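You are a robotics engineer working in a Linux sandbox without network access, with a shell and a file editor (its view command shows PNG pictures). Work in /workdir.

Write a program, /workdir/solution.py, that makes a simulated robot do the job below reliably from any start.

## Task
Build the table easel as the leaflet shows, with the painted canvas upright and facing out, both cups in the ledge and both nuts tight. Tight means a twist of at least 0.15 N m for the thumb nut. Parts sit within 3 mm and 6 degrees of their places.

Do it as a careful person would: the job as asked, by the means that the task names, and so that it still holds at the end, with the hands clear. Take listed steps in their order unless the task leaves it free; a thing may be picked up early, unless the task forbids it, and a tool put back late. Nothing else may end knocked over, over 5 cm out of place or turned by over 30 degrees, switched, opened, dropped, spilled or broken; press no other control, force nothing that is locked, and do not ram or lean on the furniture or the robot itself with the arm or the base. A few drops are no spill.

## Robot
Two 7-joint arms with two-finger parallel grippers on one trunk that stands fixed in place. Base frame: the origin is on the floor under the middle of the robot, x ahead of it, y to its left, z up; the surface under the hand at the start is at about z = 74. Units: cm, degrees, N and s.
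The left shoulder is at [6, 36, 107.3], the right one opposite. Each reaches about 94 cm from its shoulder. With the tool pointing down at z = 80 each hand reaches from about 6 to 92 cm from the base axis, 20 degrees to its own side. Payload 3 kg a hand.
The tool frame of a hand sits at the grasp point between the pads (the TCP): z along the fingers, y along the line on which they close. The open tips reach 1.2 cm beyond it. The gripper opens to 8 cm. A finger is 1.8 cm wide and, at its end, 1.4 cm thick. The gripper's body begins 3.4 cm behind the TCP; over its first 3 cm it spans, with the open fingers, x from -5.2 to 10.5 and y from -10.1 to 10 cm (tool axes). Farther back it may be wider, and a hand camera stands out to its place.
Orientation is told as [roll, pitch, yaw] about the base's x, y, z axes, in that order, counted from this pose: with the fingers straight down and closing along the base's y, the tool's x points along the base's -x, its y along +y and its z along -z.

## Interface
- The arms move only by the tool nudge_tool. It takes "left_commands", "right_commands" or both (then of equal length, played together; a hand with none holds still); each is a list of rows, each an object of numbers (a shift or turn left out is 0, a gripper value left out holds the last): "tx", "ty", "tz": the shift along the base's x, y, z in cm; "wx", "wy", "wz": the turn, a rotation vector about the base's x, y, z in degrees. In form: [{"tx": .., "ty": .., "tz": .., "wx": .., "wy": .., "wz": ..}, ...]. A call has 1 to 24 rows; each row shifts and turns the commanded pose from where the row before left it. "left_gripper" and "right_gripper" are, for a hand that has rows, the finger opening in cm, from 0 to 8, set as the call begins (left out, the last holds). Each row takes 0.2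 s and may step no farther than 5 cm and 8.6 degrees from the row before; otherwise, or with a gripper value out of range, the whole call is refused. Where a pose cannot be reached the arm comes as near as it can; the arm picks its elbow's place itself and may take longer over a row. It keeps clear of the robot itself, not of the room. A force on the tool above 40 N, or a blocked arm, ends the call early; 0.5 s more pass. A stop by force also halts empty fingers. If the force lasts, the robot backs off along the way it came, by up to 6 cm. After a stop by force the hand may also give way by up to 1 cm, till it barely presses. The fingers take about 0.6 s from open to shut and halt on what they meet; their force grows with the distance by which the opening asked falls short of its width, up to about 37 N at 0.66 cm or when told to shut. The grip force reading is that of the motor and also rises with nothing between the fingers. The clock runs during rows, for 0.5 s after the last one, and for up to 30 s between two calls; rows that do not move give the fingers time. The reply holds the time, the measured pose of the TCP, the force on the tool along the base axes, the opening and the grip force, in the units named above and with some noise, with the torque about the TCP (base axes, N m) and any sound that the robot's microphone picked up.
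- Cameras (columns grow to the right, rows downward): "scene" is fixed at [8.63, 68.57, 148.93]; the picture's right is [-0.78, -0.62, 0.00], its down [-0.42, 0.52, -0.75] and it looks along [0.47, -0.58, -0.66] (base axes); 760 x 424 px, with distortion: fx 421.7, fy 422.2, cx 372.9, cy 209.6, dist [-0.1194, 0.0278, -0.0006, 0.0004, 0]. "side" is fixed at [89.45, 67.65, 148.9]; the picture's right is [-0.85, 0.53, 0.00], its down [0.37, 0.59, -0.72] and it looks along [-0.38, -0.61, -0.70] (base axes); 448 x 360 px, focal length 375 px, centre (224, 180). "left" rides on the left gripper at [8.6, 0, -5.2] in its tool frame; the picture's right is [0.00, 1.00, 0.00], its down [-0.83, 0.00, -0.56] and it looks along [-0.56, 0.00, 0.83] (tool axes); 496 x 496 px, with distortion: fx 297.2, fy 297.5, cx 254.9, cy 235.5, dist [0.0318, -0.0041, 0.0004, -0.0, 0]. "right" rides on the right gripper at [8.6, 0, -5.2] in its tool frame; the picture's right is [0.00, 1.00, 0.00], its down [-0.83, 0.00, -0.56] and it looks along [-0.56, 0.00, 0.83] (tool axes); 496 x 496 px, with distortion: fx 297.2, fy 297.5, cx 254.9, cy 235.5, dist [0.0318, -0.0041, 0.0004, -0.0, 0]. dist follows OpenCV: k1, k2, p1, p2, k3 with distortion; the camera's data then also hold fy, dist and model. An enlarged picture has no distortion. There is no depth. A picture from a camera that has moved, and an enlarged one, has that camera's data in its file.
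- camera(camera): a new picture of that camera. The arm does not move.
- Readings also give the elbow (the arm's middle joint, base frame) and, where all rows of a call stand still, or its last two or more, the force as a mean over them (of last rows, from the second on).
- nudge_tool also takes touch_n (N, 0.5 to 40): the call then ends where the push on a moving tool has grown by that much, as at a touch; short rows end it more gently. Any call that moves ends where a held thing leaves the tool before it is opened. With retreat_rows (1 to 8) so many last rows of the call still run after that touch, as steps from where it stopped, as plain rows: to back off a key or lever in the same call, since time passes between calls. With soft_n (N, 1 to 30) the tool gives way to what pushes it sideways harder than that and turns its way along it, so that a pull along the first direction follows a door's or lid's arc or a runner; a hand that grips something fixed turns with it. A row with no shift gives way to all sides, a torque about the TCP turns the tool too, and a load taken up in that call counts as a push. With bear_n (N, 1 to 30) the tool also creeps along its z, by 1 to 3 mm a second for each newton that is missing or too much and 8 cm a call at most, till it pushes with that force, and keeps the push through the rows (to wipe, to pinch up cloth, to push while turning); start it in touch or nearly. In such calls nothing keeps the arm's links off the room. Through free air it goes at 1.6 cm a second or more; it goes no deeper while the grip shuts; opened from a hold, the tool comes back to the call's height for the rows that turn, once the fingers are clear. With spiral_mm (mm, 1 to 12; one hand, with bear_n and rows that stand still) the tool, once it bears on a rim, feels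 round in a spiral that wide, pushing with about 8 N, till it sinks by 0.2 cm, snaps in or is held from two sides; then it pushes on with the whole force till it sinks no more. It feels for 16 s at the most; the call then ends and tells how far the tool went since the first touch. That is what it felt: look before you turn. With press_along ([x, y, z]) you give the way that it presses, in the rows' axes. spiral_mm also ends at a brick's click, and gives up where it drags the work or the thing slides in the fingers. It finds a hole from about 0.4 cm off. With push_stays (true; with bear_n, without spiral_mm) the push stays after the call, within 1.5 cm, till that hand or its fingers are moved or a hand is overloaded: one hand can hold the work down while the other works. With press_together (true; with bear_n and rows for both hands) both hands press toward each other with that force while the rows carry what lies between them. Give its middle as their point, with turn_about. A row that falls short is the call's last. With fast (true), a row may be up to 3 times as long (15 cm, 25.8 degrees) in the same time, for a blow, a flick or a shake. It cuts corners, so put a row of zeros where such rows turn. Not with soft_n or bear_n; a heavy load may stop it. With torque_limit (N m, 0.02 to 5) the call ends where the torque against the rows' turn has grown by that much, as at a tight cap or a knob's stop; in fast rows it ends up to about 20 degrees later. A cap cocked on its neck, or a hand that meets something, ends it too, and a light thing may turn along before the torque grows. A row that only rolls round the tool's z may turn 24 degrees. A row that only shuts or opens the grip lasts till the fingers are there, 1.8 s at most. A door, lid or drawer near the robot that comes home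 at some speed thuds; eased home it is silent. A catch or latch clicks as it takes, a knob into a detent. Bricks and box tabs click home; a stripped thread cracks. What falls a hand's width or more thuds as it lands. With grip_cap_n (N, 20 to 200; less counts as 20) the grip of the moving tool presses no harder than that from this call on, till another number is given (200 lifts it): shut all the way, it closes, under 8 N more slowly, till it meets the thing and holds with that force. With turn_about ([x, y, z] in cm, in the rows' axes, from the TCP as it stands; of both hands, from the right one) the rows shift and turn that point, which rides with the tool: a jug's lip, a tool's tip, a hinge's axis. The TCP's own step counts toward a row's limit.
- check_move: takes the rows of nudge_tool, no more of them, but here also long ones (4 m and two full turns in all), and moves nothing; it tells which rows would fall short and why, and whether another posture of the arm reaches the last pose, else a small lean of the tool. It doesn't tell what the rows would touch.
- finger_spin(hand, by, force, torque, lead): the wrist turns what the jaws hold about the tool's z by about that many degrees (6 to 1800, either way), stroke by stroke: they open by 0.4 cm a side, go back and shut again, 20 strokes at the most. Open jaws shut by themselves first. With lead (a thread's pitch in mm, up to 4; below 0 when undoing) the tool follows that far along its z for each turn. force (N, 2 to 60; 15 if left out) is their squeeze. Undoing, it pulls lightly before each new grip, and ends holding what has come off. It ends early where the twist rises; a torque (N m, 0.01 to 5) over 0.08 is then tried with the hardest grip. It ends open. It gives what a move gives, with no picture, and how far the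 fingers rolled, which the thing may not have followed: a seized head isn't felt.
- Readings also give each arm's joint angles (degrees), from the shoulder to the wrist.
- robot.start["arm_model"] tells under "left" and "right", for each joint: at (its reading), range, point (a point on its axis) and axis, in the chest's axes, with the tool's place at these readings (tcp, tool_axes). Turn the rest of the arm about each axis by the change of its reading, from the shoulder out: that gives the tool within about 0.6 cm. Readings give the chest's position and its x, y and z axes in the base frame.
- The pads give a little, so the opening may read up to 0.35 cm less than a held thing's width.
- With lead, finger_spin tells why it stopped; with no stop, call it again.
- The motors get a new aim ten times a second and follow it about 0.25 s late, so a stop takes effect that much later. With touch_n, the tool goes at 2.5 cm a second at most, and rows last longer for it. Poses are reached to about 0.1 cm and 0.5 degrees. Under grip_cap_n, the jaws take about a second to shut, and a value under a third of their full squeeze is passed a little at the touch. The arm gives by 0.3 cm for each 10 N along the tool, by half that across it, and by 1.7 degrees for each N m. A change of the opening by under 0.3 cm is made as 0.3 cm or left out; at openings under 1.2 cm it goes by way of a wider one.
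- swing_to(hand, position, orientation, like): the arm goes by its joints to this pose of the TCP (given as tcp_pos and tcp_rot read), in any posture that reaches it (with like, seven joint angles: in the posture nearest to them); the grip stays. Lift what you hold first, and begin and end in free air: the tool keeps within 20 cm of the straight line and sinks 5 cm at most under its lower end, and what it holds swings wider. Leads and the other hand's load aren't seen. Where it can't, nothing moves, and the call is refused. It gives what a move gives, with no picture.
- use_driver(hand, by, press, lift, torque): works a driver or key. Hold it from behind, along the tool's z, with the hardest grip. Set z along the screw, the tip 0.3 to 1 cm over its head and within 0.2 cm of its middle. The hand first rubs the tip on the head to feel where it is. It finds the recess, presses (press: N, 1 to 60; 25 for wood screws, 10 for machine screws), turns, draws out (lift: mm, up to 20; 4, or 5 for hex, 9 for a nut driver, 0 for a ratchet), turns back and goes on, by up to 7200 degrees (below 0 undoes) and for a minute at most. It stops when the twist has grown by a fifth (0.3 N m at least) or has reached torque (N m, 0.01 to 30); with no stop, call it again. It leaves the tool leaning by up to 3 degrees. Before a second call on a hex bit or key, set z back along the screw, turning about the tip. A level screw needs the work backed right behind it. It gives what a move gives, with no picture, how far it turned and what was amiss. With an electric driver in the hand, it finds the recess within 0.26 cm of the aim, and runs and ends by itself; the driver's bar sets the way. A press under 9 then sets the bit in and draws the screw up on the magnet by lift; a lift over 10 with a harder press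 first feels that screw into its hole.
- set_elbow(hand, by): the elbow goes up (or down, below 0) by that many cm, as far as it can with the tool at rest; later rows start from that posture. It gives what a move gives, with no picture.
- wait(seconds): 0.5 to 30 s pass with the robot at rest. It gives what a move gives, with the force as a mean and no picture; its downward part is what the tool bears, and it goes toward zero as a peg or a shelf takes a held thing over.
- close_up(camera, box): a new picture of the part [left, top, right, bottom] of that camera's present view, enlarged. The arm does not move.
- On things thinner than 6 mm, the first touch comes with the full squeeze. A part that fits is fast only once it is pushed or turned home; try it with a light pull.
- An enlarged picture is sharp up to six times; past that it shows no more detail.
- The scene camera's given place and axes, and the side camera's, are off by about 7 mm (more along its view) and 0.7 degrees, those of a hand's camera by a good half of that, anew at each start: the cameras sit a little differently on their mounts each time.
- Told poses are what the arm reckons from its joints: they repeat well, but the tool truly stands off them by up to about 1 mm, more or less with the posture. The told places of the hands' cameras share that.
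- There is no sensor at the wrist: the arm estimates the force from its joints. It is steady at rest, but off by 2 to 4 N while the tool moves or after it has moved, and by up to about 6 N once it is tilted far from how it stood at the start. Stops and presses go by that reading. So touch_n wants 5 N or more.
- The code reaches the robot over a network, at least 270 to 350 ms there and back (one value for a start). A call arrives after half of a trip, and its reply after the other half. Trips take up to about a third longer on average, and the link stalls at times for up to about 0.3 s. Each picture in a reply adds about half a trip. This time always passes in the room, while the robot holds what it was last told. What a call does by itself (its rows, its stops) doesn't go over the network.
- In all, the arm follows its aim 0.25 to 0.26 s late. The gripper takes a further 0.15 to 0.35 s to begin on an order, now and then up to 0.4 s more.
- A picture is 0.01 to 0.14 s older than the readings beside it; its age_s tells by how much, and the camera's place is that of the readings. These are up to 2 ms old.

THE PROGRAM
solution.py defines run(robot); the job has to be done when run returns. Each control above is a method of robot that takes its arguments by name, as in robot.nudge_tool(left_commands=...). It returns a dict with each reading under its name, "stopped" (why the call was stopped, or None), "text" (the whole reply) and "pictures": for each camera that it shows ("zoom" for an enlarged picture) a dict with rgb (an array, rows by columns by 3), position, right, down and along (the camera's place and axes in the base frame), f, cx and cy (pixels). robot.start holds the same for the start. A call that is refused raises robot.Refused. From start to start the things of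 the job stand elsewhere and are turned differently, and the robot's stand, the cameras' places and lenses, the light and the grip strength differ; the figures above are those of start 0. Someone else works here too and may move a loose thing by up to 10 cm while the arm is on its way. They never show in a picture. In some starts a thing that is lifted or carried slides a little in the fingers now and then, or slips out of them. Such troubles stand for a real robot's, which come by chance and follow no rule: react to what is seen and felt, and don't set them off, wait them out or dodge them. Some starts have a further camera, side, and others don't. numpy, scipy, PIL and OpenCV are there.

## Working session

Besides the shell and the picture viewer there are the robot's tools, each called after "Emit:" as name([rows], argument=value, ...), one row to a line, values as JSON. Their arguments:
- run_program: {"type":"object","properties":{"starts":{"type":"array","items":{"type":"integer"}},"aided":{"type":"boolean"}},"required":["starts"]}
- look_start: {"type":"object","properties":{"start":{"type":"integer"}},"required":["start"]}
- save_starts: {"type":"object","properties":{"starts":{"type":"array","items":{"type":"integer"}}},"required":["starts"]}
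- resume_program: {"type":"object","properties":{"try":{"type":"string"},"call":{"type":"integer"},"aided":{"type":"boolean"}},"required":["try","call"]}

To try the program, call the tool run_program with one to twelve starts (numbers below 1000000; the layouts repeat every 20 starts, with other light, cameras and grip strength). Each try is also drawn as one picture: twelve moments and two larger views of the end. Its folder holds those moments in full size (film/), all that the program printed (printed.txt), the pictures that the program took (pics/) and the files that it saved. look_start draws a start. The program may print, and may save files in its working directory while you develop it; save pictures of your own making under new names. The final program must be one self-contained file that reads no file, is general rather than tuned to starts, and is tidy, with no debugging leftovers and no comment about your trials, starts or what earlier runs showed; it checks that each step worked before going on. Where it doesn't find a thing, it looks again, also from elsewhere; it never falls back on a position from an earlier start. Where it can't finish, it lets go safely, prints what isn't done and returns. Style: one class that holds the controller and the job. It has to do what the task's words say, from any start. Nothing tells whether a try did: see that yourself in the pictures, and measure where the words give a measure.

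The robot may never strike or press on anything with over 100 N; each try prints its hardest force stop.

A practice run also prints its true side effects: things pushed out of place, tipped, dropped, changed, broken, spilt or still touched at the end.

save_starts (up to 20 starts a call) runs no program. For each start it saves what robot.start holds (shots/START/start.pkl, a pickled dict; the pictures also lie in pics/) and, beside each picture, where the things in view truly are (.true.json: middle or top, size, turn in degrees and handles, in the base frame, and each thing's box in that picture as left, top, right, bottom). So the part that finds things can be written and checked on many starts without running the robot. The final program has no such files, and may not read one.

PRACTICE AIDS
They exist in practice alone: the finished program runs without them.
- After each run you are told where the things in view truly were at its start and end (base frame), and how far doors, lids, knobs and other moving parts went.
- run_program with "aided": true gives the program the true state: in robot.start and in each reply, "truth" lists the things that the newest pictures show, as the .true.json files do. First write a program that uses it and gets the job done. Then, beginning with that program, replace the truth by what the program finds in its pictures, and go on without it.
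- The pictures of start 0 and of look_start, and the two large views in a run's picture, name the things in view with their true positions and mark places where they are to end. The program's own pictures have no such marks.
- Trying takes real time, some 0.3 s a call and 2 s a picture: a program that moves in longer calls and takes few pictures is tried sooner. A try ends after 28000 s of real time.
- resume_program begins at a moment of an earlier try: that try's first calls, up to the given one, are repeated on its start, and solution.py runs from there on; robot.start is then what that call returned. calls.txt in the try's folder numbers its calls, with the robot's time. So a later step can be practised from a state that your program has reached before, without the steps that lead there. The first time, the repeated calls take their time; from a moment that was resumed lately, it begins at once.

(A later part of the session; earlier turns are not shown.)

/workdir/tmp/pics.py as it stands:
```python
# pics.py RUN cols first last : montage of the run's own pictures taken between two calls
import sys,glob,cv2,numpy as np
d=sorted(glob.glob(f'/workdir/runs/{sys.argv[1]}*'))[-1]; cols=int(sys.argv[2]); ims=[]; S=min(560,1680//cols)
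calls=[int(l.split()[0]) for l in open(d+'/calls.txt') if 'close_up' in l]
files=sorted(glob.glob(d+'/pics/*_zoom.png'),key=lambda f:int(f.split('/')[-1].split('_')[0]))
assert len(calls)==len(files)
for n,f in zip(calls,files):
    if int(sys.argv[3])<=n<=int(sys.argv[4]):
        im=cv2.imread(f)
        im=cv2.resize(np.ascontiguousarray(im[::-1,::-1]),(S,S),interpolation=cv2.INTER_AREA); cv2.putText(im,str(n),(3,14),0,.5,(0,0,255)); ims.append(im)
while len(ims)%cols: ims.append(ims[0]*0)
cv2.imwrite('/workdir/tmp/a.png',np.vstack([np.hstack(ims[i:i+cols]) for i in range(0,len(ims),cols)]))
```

Emit:
run_program(starts=[260,261,262,263,266,267,268,271,272,275,278,279])

```text
start 260: the program ran to its end; ended at 1966 s after 893 calls; force stops 0; side effects: none; picture: runs/049_start260/film.png
truly, at the start (base frame, cm): easel base middle [56.8, 10.8, 76.2], turned -178.0 degrees; front stretcher middle [49.9, 28.9, 75.8], turned -88.0 degrees; upright middle [40.1, 32.1, 75.8], turned -147.0 degrees; corner brace middle [42.5, -7.4, 75.6], turned -109.0 degrees; corner brace middle [42.8, -15.0, 75.6], turned -109.0 degrees; upright middle [45.1, 32.3, 75.8], turned -147.0 degrees; corner brace middle [43.0, -22.7, 75.6], turned -109.0 degrees; corner brace middle [43.2, -30.4, 75.6], turned -109.0 degrees; canvas ledge middle [58.9, 37.8, 75.8], turned 76.0 degrees; painted canvas middle [65.0, -14.7, 82.4], turned -88.0 degrees; clamp rail middle [56.8, -14.4, 75.8], turned -88.0 degrees; dipper cup middle [59.7, -28.6, 76.6], turned 96.0 degrees; dipper cup middle [73.1, -15.4, 75.5], turned 96.0 degrees; thumb nut middle [50.2, -4.6, 75.5], turned 57.0 degrees; thumb nut middle [48.7, -13.3, 75.5], turned -3.0 degrees; long grey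 parts board middle [52.9, 7.0, 75.0], turned -88.0 degrees
truly, at the end (base frame, cm): easel base middle [52.1, 10.1, 76.2], turned -88.0 degrees; front stretcher middle [44.4, 9.9, 77.8], turned 92.0 degrees; upright middle [52.3, 4.1, 88.0], turned 88.0 degrees; corner brace middle [55.0, 16.2, 79.0], turned -88.0 degrees; corner brace middle [55.4, 4.2, 79.0], turned -88.0 degrees; upright middle [51.9, 16.0, 88.0], turned 178.0 degrees; corner brace middle [48.7, 16.0, 79.0], turned 92.0 degrees; corner brace middle [49.1, 4.0, 79.0], turned 92.0 degrees; canvas ledge middle [51.1, 10.0, 82.4], turned -88.0 degrees; painted canvas middle [49.9, 10.0, 90.2], turned -88.0 degrees; clamp rail middle [50.8, 10.0, 98.0], turned -88.0 degrees; dipper cup middle [51.5, -0.9, 84.0], turned 28.0 degrees; dipper cup middle [50.7, 21.0, 84.0], turned -68.0 degrees; thumb nut middle [51.9, 16.0, 99.5], turned -81.0 degrees; thumb nut middle [52.3, 4.1, 99.5], turned 2.0 degrees; folded white t-shirt middle [48.7, -51.9, 77.1], turned -89.0 degrees
Trouble: the left hand has no clear route.
Trouble: the left hand was stopped (stopped in row 4 (left hand): the held thing left the tool; the commanded pose is now the measured one).
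Trouble: the right hand did not arrive (stopped in row 9 (right hand): the held thing left the tool; the commanded pose is now the measured one).
The easel is built.

start 261: the program ran to its end; ended at 2744 s after 1138 calls; force stops 0; side effects: none; picture: runs/049_start261/film.png
truly, at the start (base frame, cm): easel base middle [73.2, 7.4, 76.1], turned -101.0 degrees; front stretcher middle [56.9, 29.0, 75.8], turned -90.0 degrees; upright middle [47.2, 32.5, 75.8], turned -170.0 degrees; corner brace middle [48.4, -7.0, 75.6], turned -115.0 degrees; corner brace middle [48.4, -14.7, 75.6], turned -115.0 degrees; upright middle [52.2, 32.5, 75.8], turned -170.0 degrees; corner brace middle [48.4, -22.4, 75.6], turned -115.0 degrees; corner brace middle [48.4, -30.1, 75.6], turned -115.0 degrees; canvas ledge middle [67.9, 34.5, 75.8], turned -80.0 degrees; painted canvas middle [70.7, -15.0, 82.4], turned -90.0 degrees; clamp rail middle [62.5, -14.5, 75.8], turned -90.0 degrees; dipper cup middle [59.8, -32.5, 76.6], turned 70.0 degrees; dipper cup middle [42.3, -0.8, 75.7], turned -15.0 degrees; thumb nut middle [59.3, -3.3, 75.5], turned -85.0 degrees; thumb nut middle [54.1, -3.0, 75.5], turned 63.0 degrees; folded white t-shirt middle [53.7, -51.9, 77.1], turned -89.0 degrees
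truly, at the end (base frame, cm): easel base middle [54.7, 10.0, 76.2], turned -90.0 degrees; front stretcher middle [47.0, 10.0, 77.8], turned 90.0 degrees; upright middle [54.7, 4.0, 88.0], turned -90.0 degrees; corner brace middle [51.6, 16.0, 79.0], turned 91.0 degrees; corner brace middle [57.8, 4.0, 79.0], turned -89.0 degrees; upright middle [54.7, 16.0, 88.0], turned 90.0 degrees; corner brace middle [53.8, -21.8, 76.5], turned 84.0 degrees; corner brace middle [51.6, 4.0, 79.0], turned 90.0 degrees; canvas ledge middle [67.9, 34.6, 75.8], turned -80.0 degrees; painted canvas middle [70.7, -15.0, 82.4], turned -90.0 degrees; clamp rail middle [62.5, -14.5, 75.8], turned -90.0 degrees; dipper cup middle [59.8, -32.5, 76.6], turned 70.0 degrees; dipper cup middle [51.3, -29.0, 76.6], turned -8.0 degrees; thumb nut middle [47.2, -13.1, 75.5], turned -85.0 degrees; thumb nut middle [67.2, -29.1, 75.5], turned 64.0 degrees; folded white t-shirt middle [53.7, -51.9, 77.1], turned -89.0 degrees
Trouble: the left hand did not arrive (stopped in row 6 (left hand): the held thing left the tool; the commanded pose is now the measured one).
Trouble: the left hand did not arrive (stopped in row 3 (left hand): the held thing left the tool; the commanded pose is now the measured one).
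Trouble: the left hand did not arrive (stopped in row 8 (left hand): the held thing left the tool; the commanded pose is now the measured one).
Trouble: the left hand did not arrive (stopped in row 3 (left hand): the held thing left the tool; the commanded pose is now the measured one).
Trouble: there is no way to take the brace.
Trouble: there is no way to take the brace.
Trouble: there is no way to take the brace.
Trouble: the brace lies another way round.
Trouble: there is no way to take the brace.
Trouble: the left hand was stopped (stopped in row 4 (left hand): the held thing left the tool; the commanded pose is now the measured one).
Not done: fit the brace, fit the ledge, fit the canvas, fit the rail, fit the nut, fit the nut, fit the cup, fit the cup

start 262: the program ran to its end; ended at 3367 s after 1495 calls; force stops 0; side effects: none; picture: runs/049_start262/film.png
truly, at the start (base frame, cm): easel base middle [64.9, 17.0, 76.2], turned -90.0 degrees; front stretcher middle [60.6, 39.0, 75.8], turned -90.0 degrees; upright middle [50.9, 42.5, 75.8], turned -144.0 degrees; corner brace middle [52.2, 3.0, 75.6], turned -110.0 degrees; corner brace middle [52.2, -4.7, 75.6], turned -110.0 degrees; upright middle [55.9, 42.5, 75.8], turned -144.0 degrees; corner brace middle [52.2, -12.4, 75.6], turned -110.0 degrees; corner brace middle [52.2, -20.1, 75.6], turned -110.0 degrees; canvas ledge middle [71.3, 44.6, 75.8], turned 113.0 degrees; painted canvas middle [74.4, -5.0, 82.4], turned -90.0 degrees; clamp rail middle [66.2, -4.5, 75.8], turned -90.0 degrees; dipper cup middle [48.1, 21.6, 76.6], turned 78.0 degrees; dipper cup middle [69.0, -18.5, 76.6], turned 59.0 degrees; thumb nut middle [59.1, 3.5, 75.5], turned 90.0 degrees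; thumb nut middle [59.1, -2.5, 75.5], turned 90.0 degrees; long grey parts board middle [62.9, 17.0, 75.0], turned -90.0 degrees
truly, at the end (base frame, cm): easel base middle [58.5, 20.0, 76.2], turned -90.0 degrees; front stretcher middle [50.8, 20.1, 77.8], turned 90.0 degrees; upright middle [58.5, 26.0, 88.0], turned 176.0 degrees; corner brace middle [61.7, 26.0, 79.0], turned -90.0 degrees; corner brace middle [55.3, 14.1, 79.0], turned 90.0 degrees; upright middle [58.5, 14.0, 88.0], turned -94.0 degrees; corner brace middle [55.3, 26.1, 79.0], turned 90.0 degrees; corner brace middle [61.6, 14.0, 79.0], turned -90.0 degrees; canvas ledge middle [57.5, 20.0, 82.4], turned -90.0 degrees; painted canvas middle [56.3, 20.0, 90.2], turned -90.0 degrees; clamp rail middle [57.3, 20.1, 98.0], turned -90.0 degrees; dipper cup middle [57.6, 31.1, 84.0], turned 21.0 degrees; dipper cup middle [57.5, 9.0, 84.0], turned 9.0 degrees; thumb nut middle [58.4, 26.0, 99.5], turned -153.0 degrees; thumb nut middle [58.4, 14.1, 99.5], turned 122.0 degrees; folded white t-shirt middle [58.7, -42.0, 77.1], turned -89.0 degrees
Trouble: the upright is not where it was expected.
Trouble: the left hand did not arrive (stopped in row 4 (left hand): the held thing left the tool; the commanded pose is now the measured one).
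Trouble: the easel is not where it was expected.
Trouble: the right hand has no clear route.
Trouble: the left hand did not arrive (stopped in row 7 (left hand): the held thing left the tool; the commanded pose is now the measured one).
Trouble: the left hand was stopped (stopped in row 4 (left hand): the held thing left the tool; the commanded pose is now the measured one).
Trouble: the right hand was stopped (stopped in row 4 (right hand): the held thing left the tool; the commanded pose is now the measured one).
Trouble: the nut is not where it was expected.
Trouble: there is no way to take the nut.
The easel is built.

start 263: the program ran to its end; ended at 1898 s after 843 calls; force stops 0; side effects: none; picture: runs/049_start263/film.png
truly, at the start (base frame, cm): easel base middle [57.8, 8.9, 76.1], turned -92.0 degrees; front stretcher middle [45.1, 29.7, 75.8], turned -91.0 degrees; upright middle [35.4, 33.5, 75.8], turned -165.0 degrees; corner brace middle [35.7, -6.1, 75.6], turned -114.0 degrees; corner brace middle [35.5, -13.8, 75.6], turned -114.0 degrees; upright middle [40.4, 33.4, 75.8], turned -165.0 degrees; corner brace middle [35.3, -21.5, 75.6], turned -114.0 degrees; corner brace middle [35.1, -29.2, 75.6], turned -114.0 degrees; canvas ledge middle [53.9, 33.0, 75.8], turned -91.0 degrees; painted canvas middle [57.7, -14.6, 82.4], turned -91.0 degrees; clamp rail middle [49.6, -13.9, 75.8], turned -91.0 degrees; dipper cup middle [35.3, 1.1, 76.6], turned -85.0 degrees; dipper cup middle [40.7, -37.5, 75.5], turned -4.0 degrees; thumb nut middle [41.8, -3.8, 75.5], turned -147.0 degrees; thumb nut middle [41.9, -14.5, 75.5], turned -78.0 degrees; yellow t-shirt middle [70.7, -50.4, 76.8], its own corners (two of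 the hem, then the upper outer ends) [[77.0, -52.2, 74.2], [74.1, -43.5, 74.2], [71.1, -40.8, 74.1], [75.1, -58.6, 74.1]], the middle of its top edge [60.7, -48.3, 74.2], 20% lying open
truly, at the end (base frame, cm): easel base middle [51.3, 10.4, 76.2], turned -92.0 degrees; front stretcher middle [43.6, 10.7, 77.8], turned 88.0 degrees; upright middle [51.1, 4.5, 88.0], turned -96.0 degrees; corner brace middle [54.7, 16.3, 79.0], turned -92.0 degrees; corner brace middle [54.3, 4.4, 79.0], turned -92.0 degrees; upright middle [51.5, 16.4, 88.0], turned 175.0 degrees; corner brace middle [48.3, 16.5, 79.0], turned 88.0 degrees; corner brace middle [48.0, 4.6, 79.0], turned 88.0 degrees; canvas ledge middle [50.3, 10.5, 82.4], turned -92.0 degrees; painted canvas middle [49.1, 10.4, 90.2], turned -92.0 degrees; clamp rail middle [50.0, 10.5, 98.0], turned -92.0 degrees; dipper cup middle [49.9, -0.5, 84.0], turned 127.0 degrees; dipper cup middle [50.7, 21.5, 84.0], turned -47.0 degrees; thumb nut middle [51.4, 16.4, 99.5], turned 108.0 degrees; thumb nut middle [51.1, 4.5, 99.5], turned 129.0 degrees; folded white t-shirt middle [43.7, -52.0, 77.1], turned -89.0 degrees
Trouble: the brace is not where it was expected.
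Trouble: the left hand was stopped (stopped in row 5 (left hand): the held thing left the tool; the commanded pose is now the measured one).
The easel is built.

start 266: the program ran to its end; ended at 1871 s after 828 calls; force stops 0; side effects: none; picture: runs/049_start266/film.png
truly, at the start (base frame, cm): easel base middle [55.4, 7.2, 76.2], turned 171.0 degrees; front stretcher middle [50.0, 28.6, 75.8], turned -95.0 degrees; upright middle [40.7, 33.0, 75.8], turned -155.0 degrees; corner brace middle [38.2, -6.5, 75.6], turned -115.0 degrees; corner brace middle [37.5, -14.2, 75.6], turned -115.0 degrees; upright middle [45.7, 32.5, 75.8], turned -155.0 degrees; corner brace middle [36.8, -21.8, 75.6], turned -115.0 degrees; corner brace middle [36.1, -29.5, 75.6], turned -115.0 degrees; canvas ledge middle [61.2, 34.3, 75.8], turned -106.0 degrees; painted canvas middle [59.7, -16.5, 82.4], turned -95.0 degrees; clamp rail middle [51.5, -15.3, 75.8], turned -95.0 degrees; dipper cup middle [36.9, 1.1, 76.6], turned -170.0 degrees; dipper cup middle [43.8, -23.8, 76.6], turned -159.0 degrees; thumb nut middle [43.3, -7.0, 75.5], turned 5.0 degrees; thumb nut middle [44.7, -12.6, 75.5], turned 85.0 degrees; leaflet middle [82.6, 5.8, 87.3], turned -96.0 degrees
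truly, at the end (base frame, cm): easel base middle [52.4, 9.2, 76.2], turned -95.0 degrees; front stretcher middle [44.7, 9.9, 77.8], turned -95.0 degrees; upright middle [51.8, 3.3, 88.0], turned -98.0 degrees; corner brace middle [56.1, 14.9, 79.0], turned -95.0 degrees; corner brace middle [55.0, 2.9, 79.0], turned -95.0 degrees; upright middle [52.8, 15.1, 88.0], turned -99.0 degrees; corner brace middle [49.8, 15.4, 79.0], turned 85.0 degrees; corner brace middle [48.7, 3.5, 79.0], turned 85.0 degrees; canvas ledge middle [51.3, 9.3, 82.4], turned -95.0 degrees; painted canvas middle [50.2, 9.4, 90.2], turned -95.0 degrees; clamp rail middle [51.1, 9.3, 98.0], turned -95.0 degrees; dipper cup middle [52.3, 20.2, 84.0], turned 117.0 degrees; dipper cup middle [50.3, -1.6, 84.0], turned 11.0 degrees; thumb nut middle [51.7, 3.3, 99.5], turned 95.0 degrees; thumb nut middle [52.8, 15.1, 99.6], turned 65.0 degrees; folded white t-shirt middle [43.7, -52.0, 77.1], turned -89.0 degrees
Trouble: the left hand did not arrive (stopped in row 6 (left hand): the held thing left the tool; the commanded pose is now the measured one).
Trouble: the left hand did not arrive (stopped in row 6 (left hand): the held thing left the tool; the commanded pose is now the measured one).
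The easel is built.

start 267: the program ran to its end; ended at 1806 s after 770 calls; force stops 0; side effects: none; picture: runs/049_start267/film.png
truly, at the start (base frame, cm): easel base middle [47.9, 17.4, 76.1], turned -88.0 degrees; front stretcher middle [55.4, 38.7, 75.8], turned -89.0 degrees; upright middle [45.6, 42.0, 75.8], turned -33.0 degrees; corner brace middle [47.7, 2.5, 75.6], turned -105.0 degrees; corner brace middle [47.8, -5.2, 75.6], turned -105.0 degrees; upright middle [50.6, 42.1, 75.8], turned -33.0 degrees; corner brace middle [48.0, -12.9, 75.6], turned -105.0 degrees; corner brace middle [48.2, -20.6, 75.6], turned -105.0 degrees; canvas ledge middle [70.3, 45.7, 75.8], turned -68.0 degrees; painted canvas middle [70.1, -5.0, 82.4], turned -89.0 degrees; clamp rail middle [61.9, -4.7, 75.8], turned -89.0 degrees; dipper cup middle [59.0, -17.0, 76.6], turned -84.0 degrees; dipper cup middle [68.9, -16.2, 76.6], turned 25.0 degrees; thumb nut middle [54.6, 3.1, 75.5], turned 91.0 degrees; thumb nut middle [53.6, -4.9, 75.5], turned -3.0 degrees; long grey parts board middle [58.2, 16.7, 75.0], turned -89.0 degrees
truly, at the end (base frame, cm): easel base middle [53.5, 19.7, 76.2], turned -89.0 degrees; front stretcher middle [45.8, 19.5, 77.8], turned 91.0 degrees; upright middle [53.3, 25.6, 88.0], turned 177.0 degrees; corner brace middle [56.7, 13.7, 79.0], turned -89.0 degrees; corner brace middle [56.5, 25.7, 79.0], turned -89.0 degrees; upright middle [53.5, 13.7, 88.0], turned -93.0 degrees; corner brace middle [50.4, 13.6, 79.0], turned 91.0 degrees; corner brace middle [50.2, 25.6, 79.0], turned 91.0 degrees; canvas ledge middle [52.4, 19.6, 82.4], turned -89.0 degrees; painted canvas middle [51.3, 19.6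, 90.2], turned -89.0 degrees; clamp rail middle [52.2, 19.7, 98.0], turned -89.0 degrees; dipper cup middle [52.2, 30.6, 84.0], turned -149.0 degrees; dipper cup middle [52.7, 8.6, 84.0], turned -13.0 degrees; thumb nut middle [53.3, 25.6, 99.5], turned -44.0 degrees; thumb nut middle [53.5, 13.7, 99.5], turned -2.0 degrees; folded white t-shirt middle [53.7, -41.9, 77.1], turned -89.0 degrees
The easel is built.

start 268: the program ran to its end; ended at 1958 s after 848 calls; force stops 0; side effects: none; picture: runs/049_start268/film.png
truly, at the start (base frame, cm): easel base middle [60.0, 12.3, 76.2], turned -93.0 degrees; front stretcher middle [56.6, 34.5, 75.8], turned -93.0 degrees; upright middle [47.1, 38.4, 75.8], turned -137.0 degrees; corner brace middle [46.6, -1.1, 75.6], turned -112.0 degrees; corner brace middle [46.3, -8.8, 75.6], turned -112.0 degrees; upright middle [52.1, 38.2, 75.8], turned -137.0 degrees; corner brace middle [45.9, -16.5, 75.6], turned -112.0 degrees; corner brace middle [45.6, -24.2, 75.6], turned -112.0 degrees; canvas ledge middle [65.6, 37.6, 75.8], turned -93.0 degrees; painted canvas middle [68.5, -10.1, 82.4], turned -93.0 degrees; clamp rail middle [60.3, -9.2, 75.8], turned -93.0 degrees; dipper cup middle [44.8, 16.6, 76.6], turned -34.0 degrees; dipper cup middle [56.8, -22.1, 76.6], turned 167.0 degrees; thumb nut middle [54.2, 0.9, 75.5], turned -48.0 degrees; thumb nut middle [54.2, -8.6, 75.5], turned -100.0 degrees; folded white t-shirt middle [53.7, -46.9, 77.1], turned -89.0 degrees
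truly, at the end (base frame, cm): easel base middle [53.7, 15.7, 76.2], turned -93.0 degrees; front stretcher middle [46.0, 16.1, 77.8], turned 88.0 degrees; upright middle [54.0, 21.7, 88.0], turned 173.0 degrees; corner brace middle [57.1, 21.5, 79.0], turned -93.0 degrees; corner brace middle [56.6, 9.5, 79.0], turned -93.0 degrees; upright middle [53.4, 9.7, 88.0], turned -96.0 degrees; corner brace middle [50.2, 9.8, 79.0], turned 87.0 degrees; corner brace middle [50.8, 21.8, 79.0], turned 87.0 degrees; canvas ledge middle [52.7, 15.7, 82.4], turned -93.0 degrees; painted canvas middle [51.5, 15.8, 90.2], turned -92.0 degrees; clamp rail middle [52.5, 15.8, 98.0], turned -93.0 degrees; dipper cup middle [53.2, 26.7, 84.0], turned 88.0 degrees; dipper cup middle [52.1, 4.8, 84.0], turned 88.0 degrees; thumb nut middle [53.4, 9.7, 99.5], turned 41.0 degrees; thumb nut middle [54.0, 21.7, 99.5], turned -32.0 degrees; folded white t-shirt middle [53.7, -46.9, 77.1], turned -89.0 degrees
Trouble: the base is not where it was expected.
Trouble: the left hand did not arrive (stopped in row 4 (left hand): the held thing left the tool; the commanded pose is now the measured one).
The easel is built.

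start 271: the program ran to its end; ended at 1742 s after 749 calls; force stops 0; side effects: none; picture: runs/049_start271/film.png
truly, at the start (base frame, cm): easel base middle [54.1, 23.2, 76.2], turned -94.0 degrees; front stretcher middle [45.1, 44.1, 75.8], turned -90.0 degrees; upright middle [35.4, 47.7, 75.8], turned -166.0 degrees; corner brace middle [36.3, 8.2, 75.6], turned -113.0 degrees; corner brace middle [36.3, 0.5, 75.6], turned -113.0 degrees; upright middle [40.4, 47.7, 75.8], turned -166.0 degrees; corner brace middle [36.2, -7.2, 75.6], turned -113.0 degrees; corner brace middle [36.1, -14.9, 75.6], turned -113.0 degrees; canvas ledge middle [55.2, 47.3, 75.8], turned -90.0 degrees; painted canvas middle [58.5, 0.0, 82.4], turned -90.0 degrees; clamp rail middle [50.3, 0.6, 75.8], turned -90.0 degrees; dipper cup middle [56.0, -15.2, 76.6], turned -66.0 degrees; dipper cup middle [66.9, 10.9, 75.5], turned -90.0 degrees; thumb nut middle [43.3, 8.6, 75.5], turned 90.0 degrees; thumb nut middle [43.2, 2.6, 75.5], turned 90.0 degrees; long grey parts board middle [47.2, 22.1, 75.0], turned -90.0 degrees
truly, at the end (base frame, cm): easel base middle [51.9, 25.1, 76.2], turned -91.0 degrees; front stretcher middle [44.2, 25.3, 77.8], turned -91.0 degrees; upright middle [51.8, 31.1, 88.0], turned 175.0 degrees; corner brace middle [54.9, 19.1, 79.0], turned -91.0 degrees; corner brace middle [55.1, 31.1, 79.0], turned -91.0 degrees; upright middle [51.6, 19.1, 88.0], turned 176.0 degrees; corner brace middle [48.8, 31.2, 79.0], turned 89.0 degrees; corner brace middle [48.6, 19.2, 79.0], turned 89.0 degrees; canvas ledge middle [50.8, 25.2, 82.4], turned -91.0 degrees; painted canvas middle [49.6, 25.3, 90.2], turned -91.0 degrees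; clamp rail middle [50.5, 25.2, 98.0], turned -91.0 degrees; dipper cup middle [50.6, 14.1, 84.0], turned -137.0 degrees; dipper cup middle [50.9, 36.1, 84.0], turned 152.0 degrees; thumb nut middle [51.7, 31.1, 99.5], turned 88.0 degrees; thumb nut middle [51.5, 19.1, 99.5], turned 40.0 degrees; yellow petal middle [61.2, -77.0, 74.8], turned 8.0 degrees
The easel is built.

start 272: the program ran to its end; ended at 1893 s after 782 calls; force stops 0; side effects: none; picture: runs/049_start272/film.png
truly, at the start (base frame, cm): easel base middle [44.4, 17.8, 76.2], turned -88.0 degrees; front stretcher middle [46.2, 40.0, 75.8], turned -90.0 degrees; upright middle [36.5, 43.5, 75.8], turned -130.0 degrees; corner brace middle [37.8, 4.0, 75.6], turned -109.0 degrees; corner brace middle [37.8, -3.7, 75.6], turned -109.0 degrees; upright middle [41.5, 43.5, 75.8], turned -130.0 degrees; corner brace middle [37.8, -11.4, 75.6], turned -109.0 degrees; corner brace middle [37.8, -19.1, 75.6], turned -109.0 degrees; canvas ledge middle [64.9, 34.2, 75.6], turned -77.0 degrees; painted canvas middle [60.0, -4.0, 82.4], turned -90.0 degrees; clamp rail middle [51.8, -3.5, 75.8], turned -90.0 degrees; dipper cup middle [65.2, 2.0, 76.1], turned 24.0 degrees; dipper cup middle [49.9, -15.9, 76.6], turned -152.0 degrees; thumb nut middle [43.5, 5.2, 75.5], turned 121.0 degrees; thumb nut middle [44.7, -1.5, 75.5], turned 90.0 degrees; long grey parts board middle [48.5, 18.0, 75.0], turned -90.0 degrees
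truly, at the end (base frame, cm): easel base middle [52.1, 20.9, 76.2], turned -90.0 degrees; front stretcher middle [44.4, 21.0, 77.8], turned -90.0 degrees; upright middle [52.2, 15.0, 88.0], turned 177.0 degrees; corner brace middle [55.3, 14.9, 79.0], turned -90.0 degrees; corner brace middle [55.3, 27.0, 79.0], turned -90.0 degrees; upright middle [52.2, 26.9, 88.0], turned 176.0 degrees; corner brace middle [49.0, 27.0, 79.0], turned 90.0 degrees; corner brace middle [48.9, 15.0, 79.0], turned 90.0 degrees; canvas ledge middle [51.2, 20.9, 82.4], turned -90.0 degrees; painted canvas middle [50.0, 20.9, 90.2], turned -90.0 degrees; clamp rail middle [51.0, 20.9, 98.1], turned -90.0 degrees; dipper cup middle [51.1, 10.0, 84.0], turned 111.0 degrees; dipper cup middle [51.3, 31.9, 84.0], turned -97.0 degrees; thumb nut middle [52.2, 15.0, 99.5], turned 31.0 degrees; thumb nut middle [52.2, 26.9, 99.5], turned -72.0 degrees; folded white t-shirt middle [43.7, -42.0, 77.1], turned -89.0 degrees
Trouble: the brace is not where it was expected.
The easel is built.

start 275: the program ran to its end; ended at 1796 s after 768 calls; force stops 0; side effects: none; picture: runs/049_start275/film.png
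truly, at the start (base frame, cm): easel base middle [68.5, 6.7, 76.1], turned -172.0 degrees; front stretcher middle [54.9, 28.5, 75.8], turned -89.0 degrees; upright middle [45.1, 31.8, 75.8], turned -166.0 degrees; corner brace middle [47.2, -7.7, 75.6], turned -112.0 degrees; corner brace middle [47.4, -15.4, 75.6], turned -112.0 degrees; upright middle [50.1, 31.9, 75.8], turned -166.0 degrees; corner brace middle [47.5, -23.1, 75.6], turned -112.0 degrees; corner brace middle [47.7, -30.8, 75.6], turned -112.0 degrees; canvas ledge middle [65.6, 32.7, 75.8], turned -77.0 degrees; painted canvas middle [69.6, -15.2, 82.4], turned -89.0 degrees; clamp rail middle [61.4, -14.9, 75.8], turned -89.0 degrees; dipper cup middle [62.8, -33.8, 76.6], turned 10.0 degrees; dipper cup middle [53.5, -38.9, 75.5], turned -3.0 degrees; thumb nut middle [49.0, 3.2, 75.5], turned 158.0 degrees; thumb nut middle [54.3, -13.0, 75.5], turned 91.0 degrees; long grey parts board middle [57.7, 6.5, 75.0], turned -89.0 degrees
truly, at the end (base frame, cm): easel base middle [53.0, 9.3, 76.2], turned -89.0 degrees; front stretcher middle [45.3, 9.2, 77.8], turned 91.0 degrees; upright middle [53.1, 3.3, 88.0], turned 87.0 degrees; corner brace middle [56.1, 15.4, 79.0], turned -89.0 degrees; corner brace middle [56.3, 3.4, 79.0], turned -89.0 degrees; upright middle [52.9, 15.3, 88.0], turned 177.0 degrees; corner brace middle [49.7, 15.3, 79.0], turned 91.0 degrees; corner brace middle [49.9, 3.2, 79.0], turned 91.0 degrees; canvas ledge middle [52.0, 9.3, 82.4], turned -89.0 degrees; painted canvas middle [50.8, 9.2, 90.2], turned -89.0 degrees; clamp rail middle [51.7, 9.3, 98.0], turned -89.0 degrees; dipper cup middle [52.1, -1.7, 84.0], turned -46.0 degrees; dipper cup middle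 [51.9, 20.3, 84.0], turned -140.0 degrees; thumb nut middle [53.0, 3.4, 99.5], turned 164.0 degrees; thumb nut middle [52.8, 15.3, 99.5], turned 134.0 degrees; folded white t-shirt middle [53.7, -51.9, 77.1], turned -89.0 degrees
The easel is built.

start 278: the program ran to its end; ended at 1629 s after 757 calls; force stops 0; side effects: none; picture: runs/049_start278/film.png
truly, at the start (base frame, cm): easel base middle [58.3, 23.5, 76.1], turned -79.0 degrees; front stretcher middle [46.2, 45.5, 75.8], turned -92.0 degrees; upright middle [36.6, 49.4, 75.8], turned -172.0 degrees; corner brace middle [36.3, 9.8, 75.6], turned -116.0 degrees; corner brace middle [35.9, 2.2, 75.6], turned -116.0 degrees; upright middle [41.6, 49.2, 75.8], turned -172.0 degrees; corner brace middle [35.6, -5.5, 75.6], turned -116.0 degrees; corner brace middle [35.3, -13.2, 75.6], turned -116.0 degrees; canvas ledge middle [55.1, 48.6, 75.8], turned -92.0 degrees; painted canvas middle [58.2, 0.9, 82.4], turned -92.0 degrees; clamp rail middle [49.8, 2.2, 75.8], turned 98.0 degrees; dipper cup middle [43.8, -16.5, 76.6], turned -53.0 degrees; dipper cup middle [53.9, -13.5, 76.6], turned -81.0 degrees; thumb nut middle [43.2, 10.1, 75.5], turned 88.0 degrees; thumb nut middle [43.0, 4.1, 75.5], turned 88.0 degrees; long grey parts board middle [47.6, 23.4, 75.0], turned -92.0 degrees
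truly, at the end (base frame, cm): easel base middle [52.1, 26.1, 76.2], turned -92.0 degrees; front stretcher middle [44.5, 26.4, 77.8], turned -92.0 degrees; upright middle [52.1, 32.1, 88.0], turned 179.0 degrees; corner brace middle [55.1, 20.0, 79.0], turned -92.0 degrees; corner brace middle [55.5, 32.0, 79.0], turned -92.0 degrees; upright middle [51.9, 20.1, 88.0], turned -94.0 degrees; corner brace middle [49.2, 32.2, 79.0], turned 88.0 degrees; corner brace middle [48.8, 20.2, 79.0], turned 88.0 degrees; canvas ledge middle [51.1, 26.1, 82.4], turned -91.0 degrees; painted canvas middle [49.8, 26.1, 90.2], turned -91.0 degrees; clamp rail middle [50.7, 26.0, 98.1], turned -90.0 degrees; dipper cup middle [43.8, -16.5, 76.6], turned -53.0 degrees; dipper cup middle [53.9, -13.5, 76.6], turned -81.0 degrees; thumb nut middle [43.3, 10.1, 75.5], turned 88.0 degrees; thumb nut middle [51.9, 20.0, 99.5], turned -87.0 degrees; yellow petal middle [61.2, -77.0, 74.8], turned 8.0 degrees
Trouble: the left hand was stopped (stopped in row 5 (left hand): the held thing left the tool; the commanded pose is now the measured one).
Trouble: no hand can take the nut where it lies.
Trouble: no hand can take the nut where it lies.
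Trouble: no hand can take the nut where it lies.
Trouble: no hand can take the nut where it lies.
Trouble: no hand can take the nut where it lies.
Trouble: no hand can take the nut where it lies.
Trouble: no hand can take the nut where it lies.
Not done: fit the nut, fit the cup, fit the cup

start 279: the program ran to its end; ended at 2089 s after 917 calls; force stops 0; side effects: none; picture: runs/049_start279/film.png
truly, at the start (base frame, cm): easel base middle [46.2, 22.0, 76.2], turned -90.0 degrees; front stretcher middle [41.9, 44.0, 75.8], turned -90.0 degrees; upright middle [32.2, 47.5, 75.8], turned -165.0 degrees; corner brace middle [33.4, 8.0, 75.6], turned -111.0 degrees; corner brace middle [33.4, 0.3, 75.6], turned -111.0 degrees; upright middle [37.2, 47.5, 75.8], turned -165.0 degrees; corner brace middle [33.4, -7.4, 75.6], turned -111.0 degrees; corner brace middle [33.4, -15.1, 75.6], turned -111.0 degrees; canvas ledge middle [60.4, 44.9, 75.7], turned -178.0 degrees; painted canvas middle [55.7, 0.0, 82.4], turned -90.0 degrees; clamp rail middle [47.5, 0.5, 75.8], turned -90.0 degrees; dipper cup middle [27.3, 15.9, 75.7], turned -2.0 degrees; dipper cup middle [46.1, -12.1, 76.6], turned 54.0 degrees; thumb nut middle [40.4, 8.5, 75.5], turned 90.0 degrees; thumb nut middle [40.4, 2.5, 75.5], turned 90.0 degrees; yellow t-shirt middle [65.7, -35.4, 76.8], its own corners (two of the hem, then the upper outer ends) [[72.0, -37.2, 74.2], [69.1, -28.5, 74.2], [66.1, -25.8, 74.1], [70.1, -43.6, 74.1]], the middle of its top edge [55.7, -33.3, 74.2], 20% lying open
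truly, at the end (base frame, cm): easel base middle [48.7, 24.9, 76.2], turned -90.0 degrees; front stretcher middle [41.0, 25.0, 77.8], turned -90.0 degrees; upright middle [48.7, 30.9, 88.0], turned -4.0 degrees; corner brace middle [51.8, 18.8, 79.0], turned -90.0 degrees; corner brace middle [51.9, 30.9, 79.0], turned -91.0 degrees; upright middle [48.7, 18.9, 88.0], turned 177.0 degrees; corner brace middle [45.6, 30.9, 79.0], turned 90.0 degrees; corner brace middle [45.5, 18.9, 79.0], turned 89.0 degrees; canvas ledge middle [47.7, 24.9, 82.4], turned -90.0 degrees; painted canvas middle [46.5, 24.9, 90.2], turned -90.0 degrees; clamp rail middle [47.5, 25.0, 98.0], turned -90.0 degrees; dipper cup middle [47.8, 35.8, 84.0], turned 121.0 degrees; dipper cup middle [47.7, 13.9, 84.0], turned -65.0 degrees; thumb nut middle [48.7, 30.9, 99.5], turned 86.0 degrees; thumb nut middle [48.6, 18.9, 99.5], turned 30.0 degrees; yellow petal middle [56.2, -77.0, 74.8], turned 8.0 degrees
Trouble: the right hand did not arrive (out of reach).
Trouble: the brace is not where it was expected.
Trouble: the right hand was stopped (stopped in row 5 (right hand): the held thing left the tool; the commanded pose is now the measured one).
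The easel is built.
```

View /workdir/runs/049_start278/film.png

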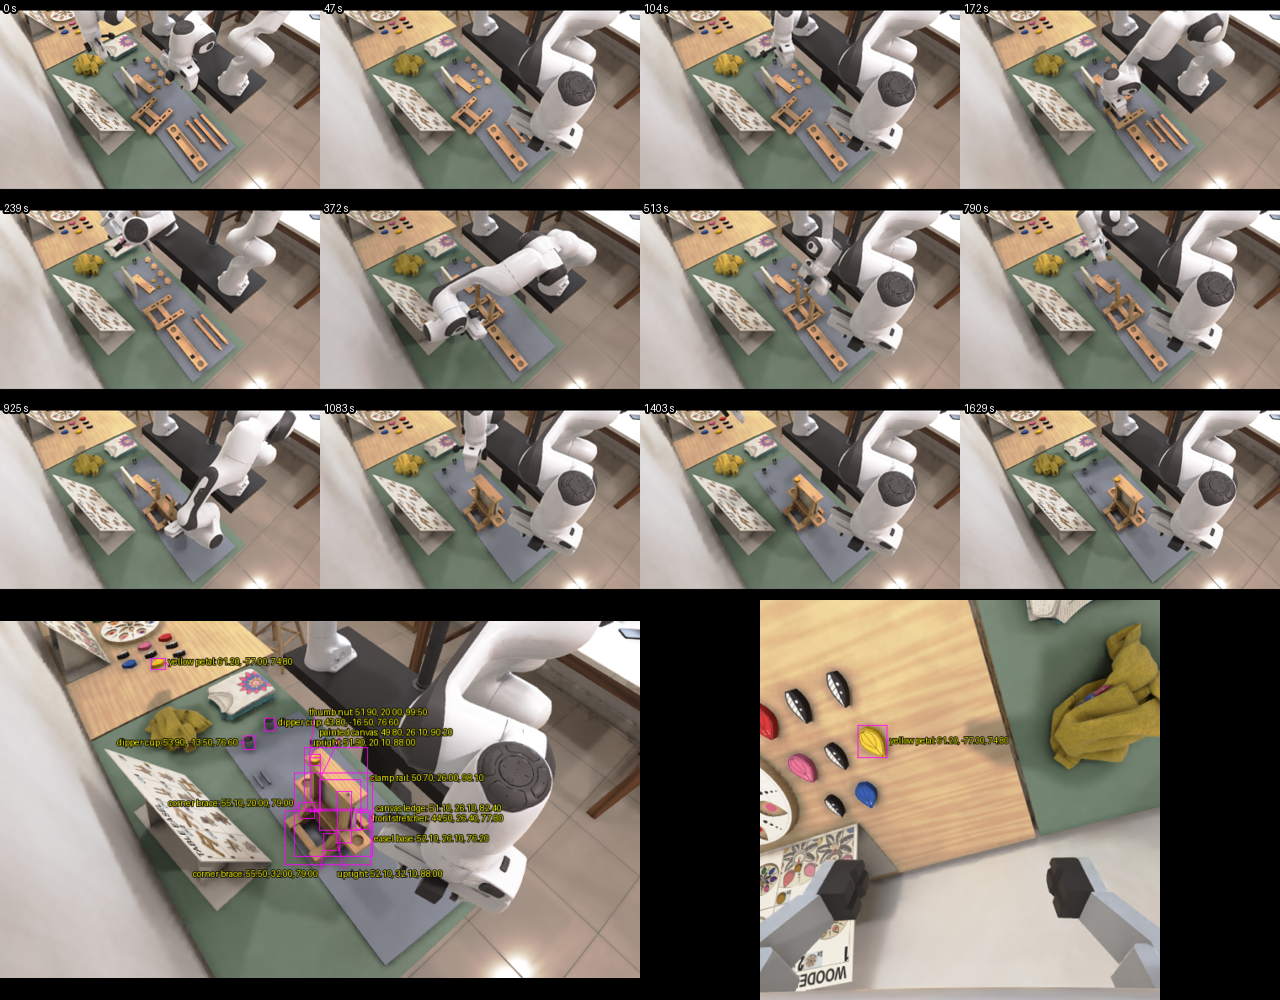

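```bash
cd /workdir && cat tmp/simk7.txt | cut -c1-200; cat tmp/sim1.txt | cut -c1-330; grep -n finger_spin runs/049_start278/calls.txt; awk 'NR>=590 && NR<=680 {printf "%s:%s:%s ", $1,$2,substr($4,1,5)}' runs/049_start278/calls.txt
```

```text
9 [56. 50. 76.] [ 0.  0. -1.] [1.81  inf  inf  inf] 175s R:nut down L:led down L:led down L:led down !! there is no way to take the ledge
10 [74. 48. 78.] [0. 1. 0.] [1.92 1.21  inf 1.67] 1s L:led Rh:led
11 [58. 51. 78.] [0. 1. 0.] [1.83  inf  inf  inf] 9s L:led down R:led Lh:led
12 [64. 39. 78.] [0. 1. 0.] [1.91  inf  inf  inf] 10s L:led down R:led Lh:led
13 [69. 51. 78.] [ 0. -1.  0.] [1.68 1.23  inf  inf] 9s L:led down R:led Lh:led
14 [59. 37. 76.] [0. 0. 1.] [2.18  inf  inf  inf] 0s L:led
15 [64. 26. 76.] [ 0.  0. -1.] [2.02 1.23  inf 1.81] 6s L:led down R:led Lh:led
16 [59. 46. 78.] [ 0. -1.  0.] [1.96 1.21  inf 1.57] 1s L:led Rh:led
17 [59. 38. 78.] [0. 1. 0.] [1.95  inf  inf  inf] 9s L:led down R:led Lh:led
18 [52. 48. 76.] [ 0.  0. -1.] [1.72  inf  inf  inf] 13s L:led down R:led Lh:led
19 [60. 42. 78.] [ 0. -1.  0.] [2.04  inf  inf  inf] 9s L:led down R:led Lh:led
L0 s1 bad=0 25s max 6s downs=3
L1 s1 bad=0 43s max 12s downs=5
L2 s1 bad=1 339s max 264s R:cup down R:nut down L:bas down | L:str Rh:str | L:upr | L:upr | L:bra Rh:bra | L:bra Rh:bra | R:bra down R:bra Lh:bra | L:bra down L:bra down R:bra down L:bra down 
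   !!6 brace: there is no way to take the brace [(array([ 52.9, -15.1,  77.4]), array([-0.,  0., -1.]))] 
 L:led Rh:led | R:can | R:rai | R:nut | L:nut | R:cup | R:cup down L:cup |
L3 s1 bad=0 105s max 49s downs=4
L4 s1 bad=0 92s max 38s downs=5
L5 s1 bad=0 99s max 49s downs=4
L6 s1 bad=0 45s max 7s downs=4
L7 s1 bad=1 249s max 220s R:nut down R:bas down | L:str Rh:str | L:upr | L:upr | L:bra Rh:bra | R:bra | R:bra Lh:bra | L:bra down R:nut down L:bra down L:bra down 
   !!6 brace: there is no way to take the brace [(array([ 50.6, -13.4,  77.4]), array([ 0., -0., -1.]))] 
 L:led | R:can | R:rai | R:nut | L:nut | R:cup | L:cup |
L8 s1 bad=0 129s max 56s downs=6
L9 s1 bad=0 212s max 93s downs=5
L10 s1 bad=0 105s max 78s downs=6
L11 s1 bad=0 111s max 42s downs=5
L12 s1 bad=0 32s max 5s downs=2
L13 s1 bad=0 101s max 41s downs=7
L14 s1 bad=0 107s max 65s downs=5
L15 s1 bad=0 46s max 7s downs=3
L16 s1 bad=0 78s max 36s downs=4
L17 s1 bad=0 53s max 16s downs=3
584:584 1123.2 s finger_spin
595:595 1195.8 s finger_spin
600:600 1262.0 s finger_spin
605:605 1284.0 s finger_spin
610:610 1301.2 s finger_spin
590:1136.6:close 591:1138.4:nudge 592:1138.7:close 593:1140.9:nudge 594:1142.9:nudge 595:1195.8:finge 596:1196.1:close 597:1197.8:nudge 598:1199.2:nudge 599:1200.7:nudge 600:1262.0:finge 601:1262.4:close 602:1264.1:nudge 603:1265.5:nudge 604:1266.9:nudge 605:1284.0:finge 606:1284.2:close 607:1285.9:nudge 608:1287.3:nudge 609:1288.7:nudge 610:1301.2:finge 611:1301.5:close 612:1304.2:nudge 613:1306.2:nudge 614:1306.5:close 615:1322.3:check 616:1328.1:nudge 617:1329.5:nudge 618:1331.2:swing 619:1332.9:swing 620:1333.3:check 621:1335.7:nudge 622:1336.0:close 623:1336.5:check 624:1339.2:nudge 625:1339.5:close 626:1340.0:check 627:1343.2:nudge 628:1343.5:close 629:1344.0:check 630:1347.7:nudge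 631:1348.1:check 632:1352.4:nudge 633:1352.7:close 634:1353.2:check 635:1355.8:nudge 636:1356.1:close 637:1356.7:check 638:1359.5:nudge 639:1359.8:close 640:1375.3:check 641:1380.5:nudge 642:1382.2:swing 643:1383.7:swing 644:1384.0:check 645:1386.5:nudge 646:1386.8:close 647:1387.4:check 648:1389.7:nudge 649:1390.0:close 650:1390.5:check 651:1393.5:nudge 652:1393.9:close 653:1394.5:check 654:1398.7:nudge 655:1399.2:check 656:1402.7:nudge 657:1403.0:close 658:1403.6:check 659:1405.9:nudge 660:1406.2:close 661:1406.7:check 662:1409.5:nudge 663:1409.8:close 664:1425.6:check 665:1430.0:nudge 666:1430.4:check 667:1432.9:nudge 668:1433.2:close 669:1433.8:check 670:1436.4:nudge 671:1436.7:close 672:1437.2:check 673:1440.4:nudge 674:1440.7:close 675:1441.2:check 676:1445.2:nudge 677:1445.6:check 678:1449.3:nudge 679:1449.6:close 680:1450.2:check 
```

```bash
cd /workdir/tmp && awk 'NR>=55 && NR<=175 {printf "%s:%s ", $1,substr($4,1,5)}' ../runs/049_start278/calls.txt; python3 pics.py 049_start278 6 70 180
```

```text
55:check 56:nudge 57:close 58:check 59:nudge 60:nudge 61:close 62:check 63:nudge 64:close 65:check 66:nudge 67:close 68:check 69:nudge 70:close 71:check 72:nudge 73:check 74:nudge 75:close 76:nudge 77:close 78:nudge 79:nudge 80:nudge 81:nudge 82:close 83:check 84:nudge 85:close 86:check 87:nudge 88:nudge 89:nudge 90:nudge 91:check 92:nudge 93:close 94:check 95:nudge 96:close 97:nudge 98:close 99:nudge 100:nudge 101:nudge 102:nudge 103:close 104:check 105:nudge 106:nudge 107:close 108:check 109:nudge 110:nudge 111:close 112:nudge 113:close 114:nudge 115:nudge 116:nudge 117:nudge 118:nudge 119:check 120:nudge 121:nudge 122:close 123:check 124:nudge 125:close 126:close 127:nudge 128:close 129:close 130:nudge 131:close 132:nudge 133:nudge 134:nudge 135:nudge 136:nudge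 137:close 138:nudge 139:nudge 140:close 141:check 142:nudge 143:nudge 144:swing 145:check 146:nudge 147:close 148:nudge 149:close 150:nudge 151:nudge 152:nudge 153:nudge 154:close 155:check 156:nudge 157:close 158:close 159:nudge 160:close 161:close 162:nudge 163:close 164:nudge 165:nudge 166:nudge 167:nudge 168:nudge 169:close 170:nudge 171:nudge 172:close 173:check 174:nudge 175:close 
```

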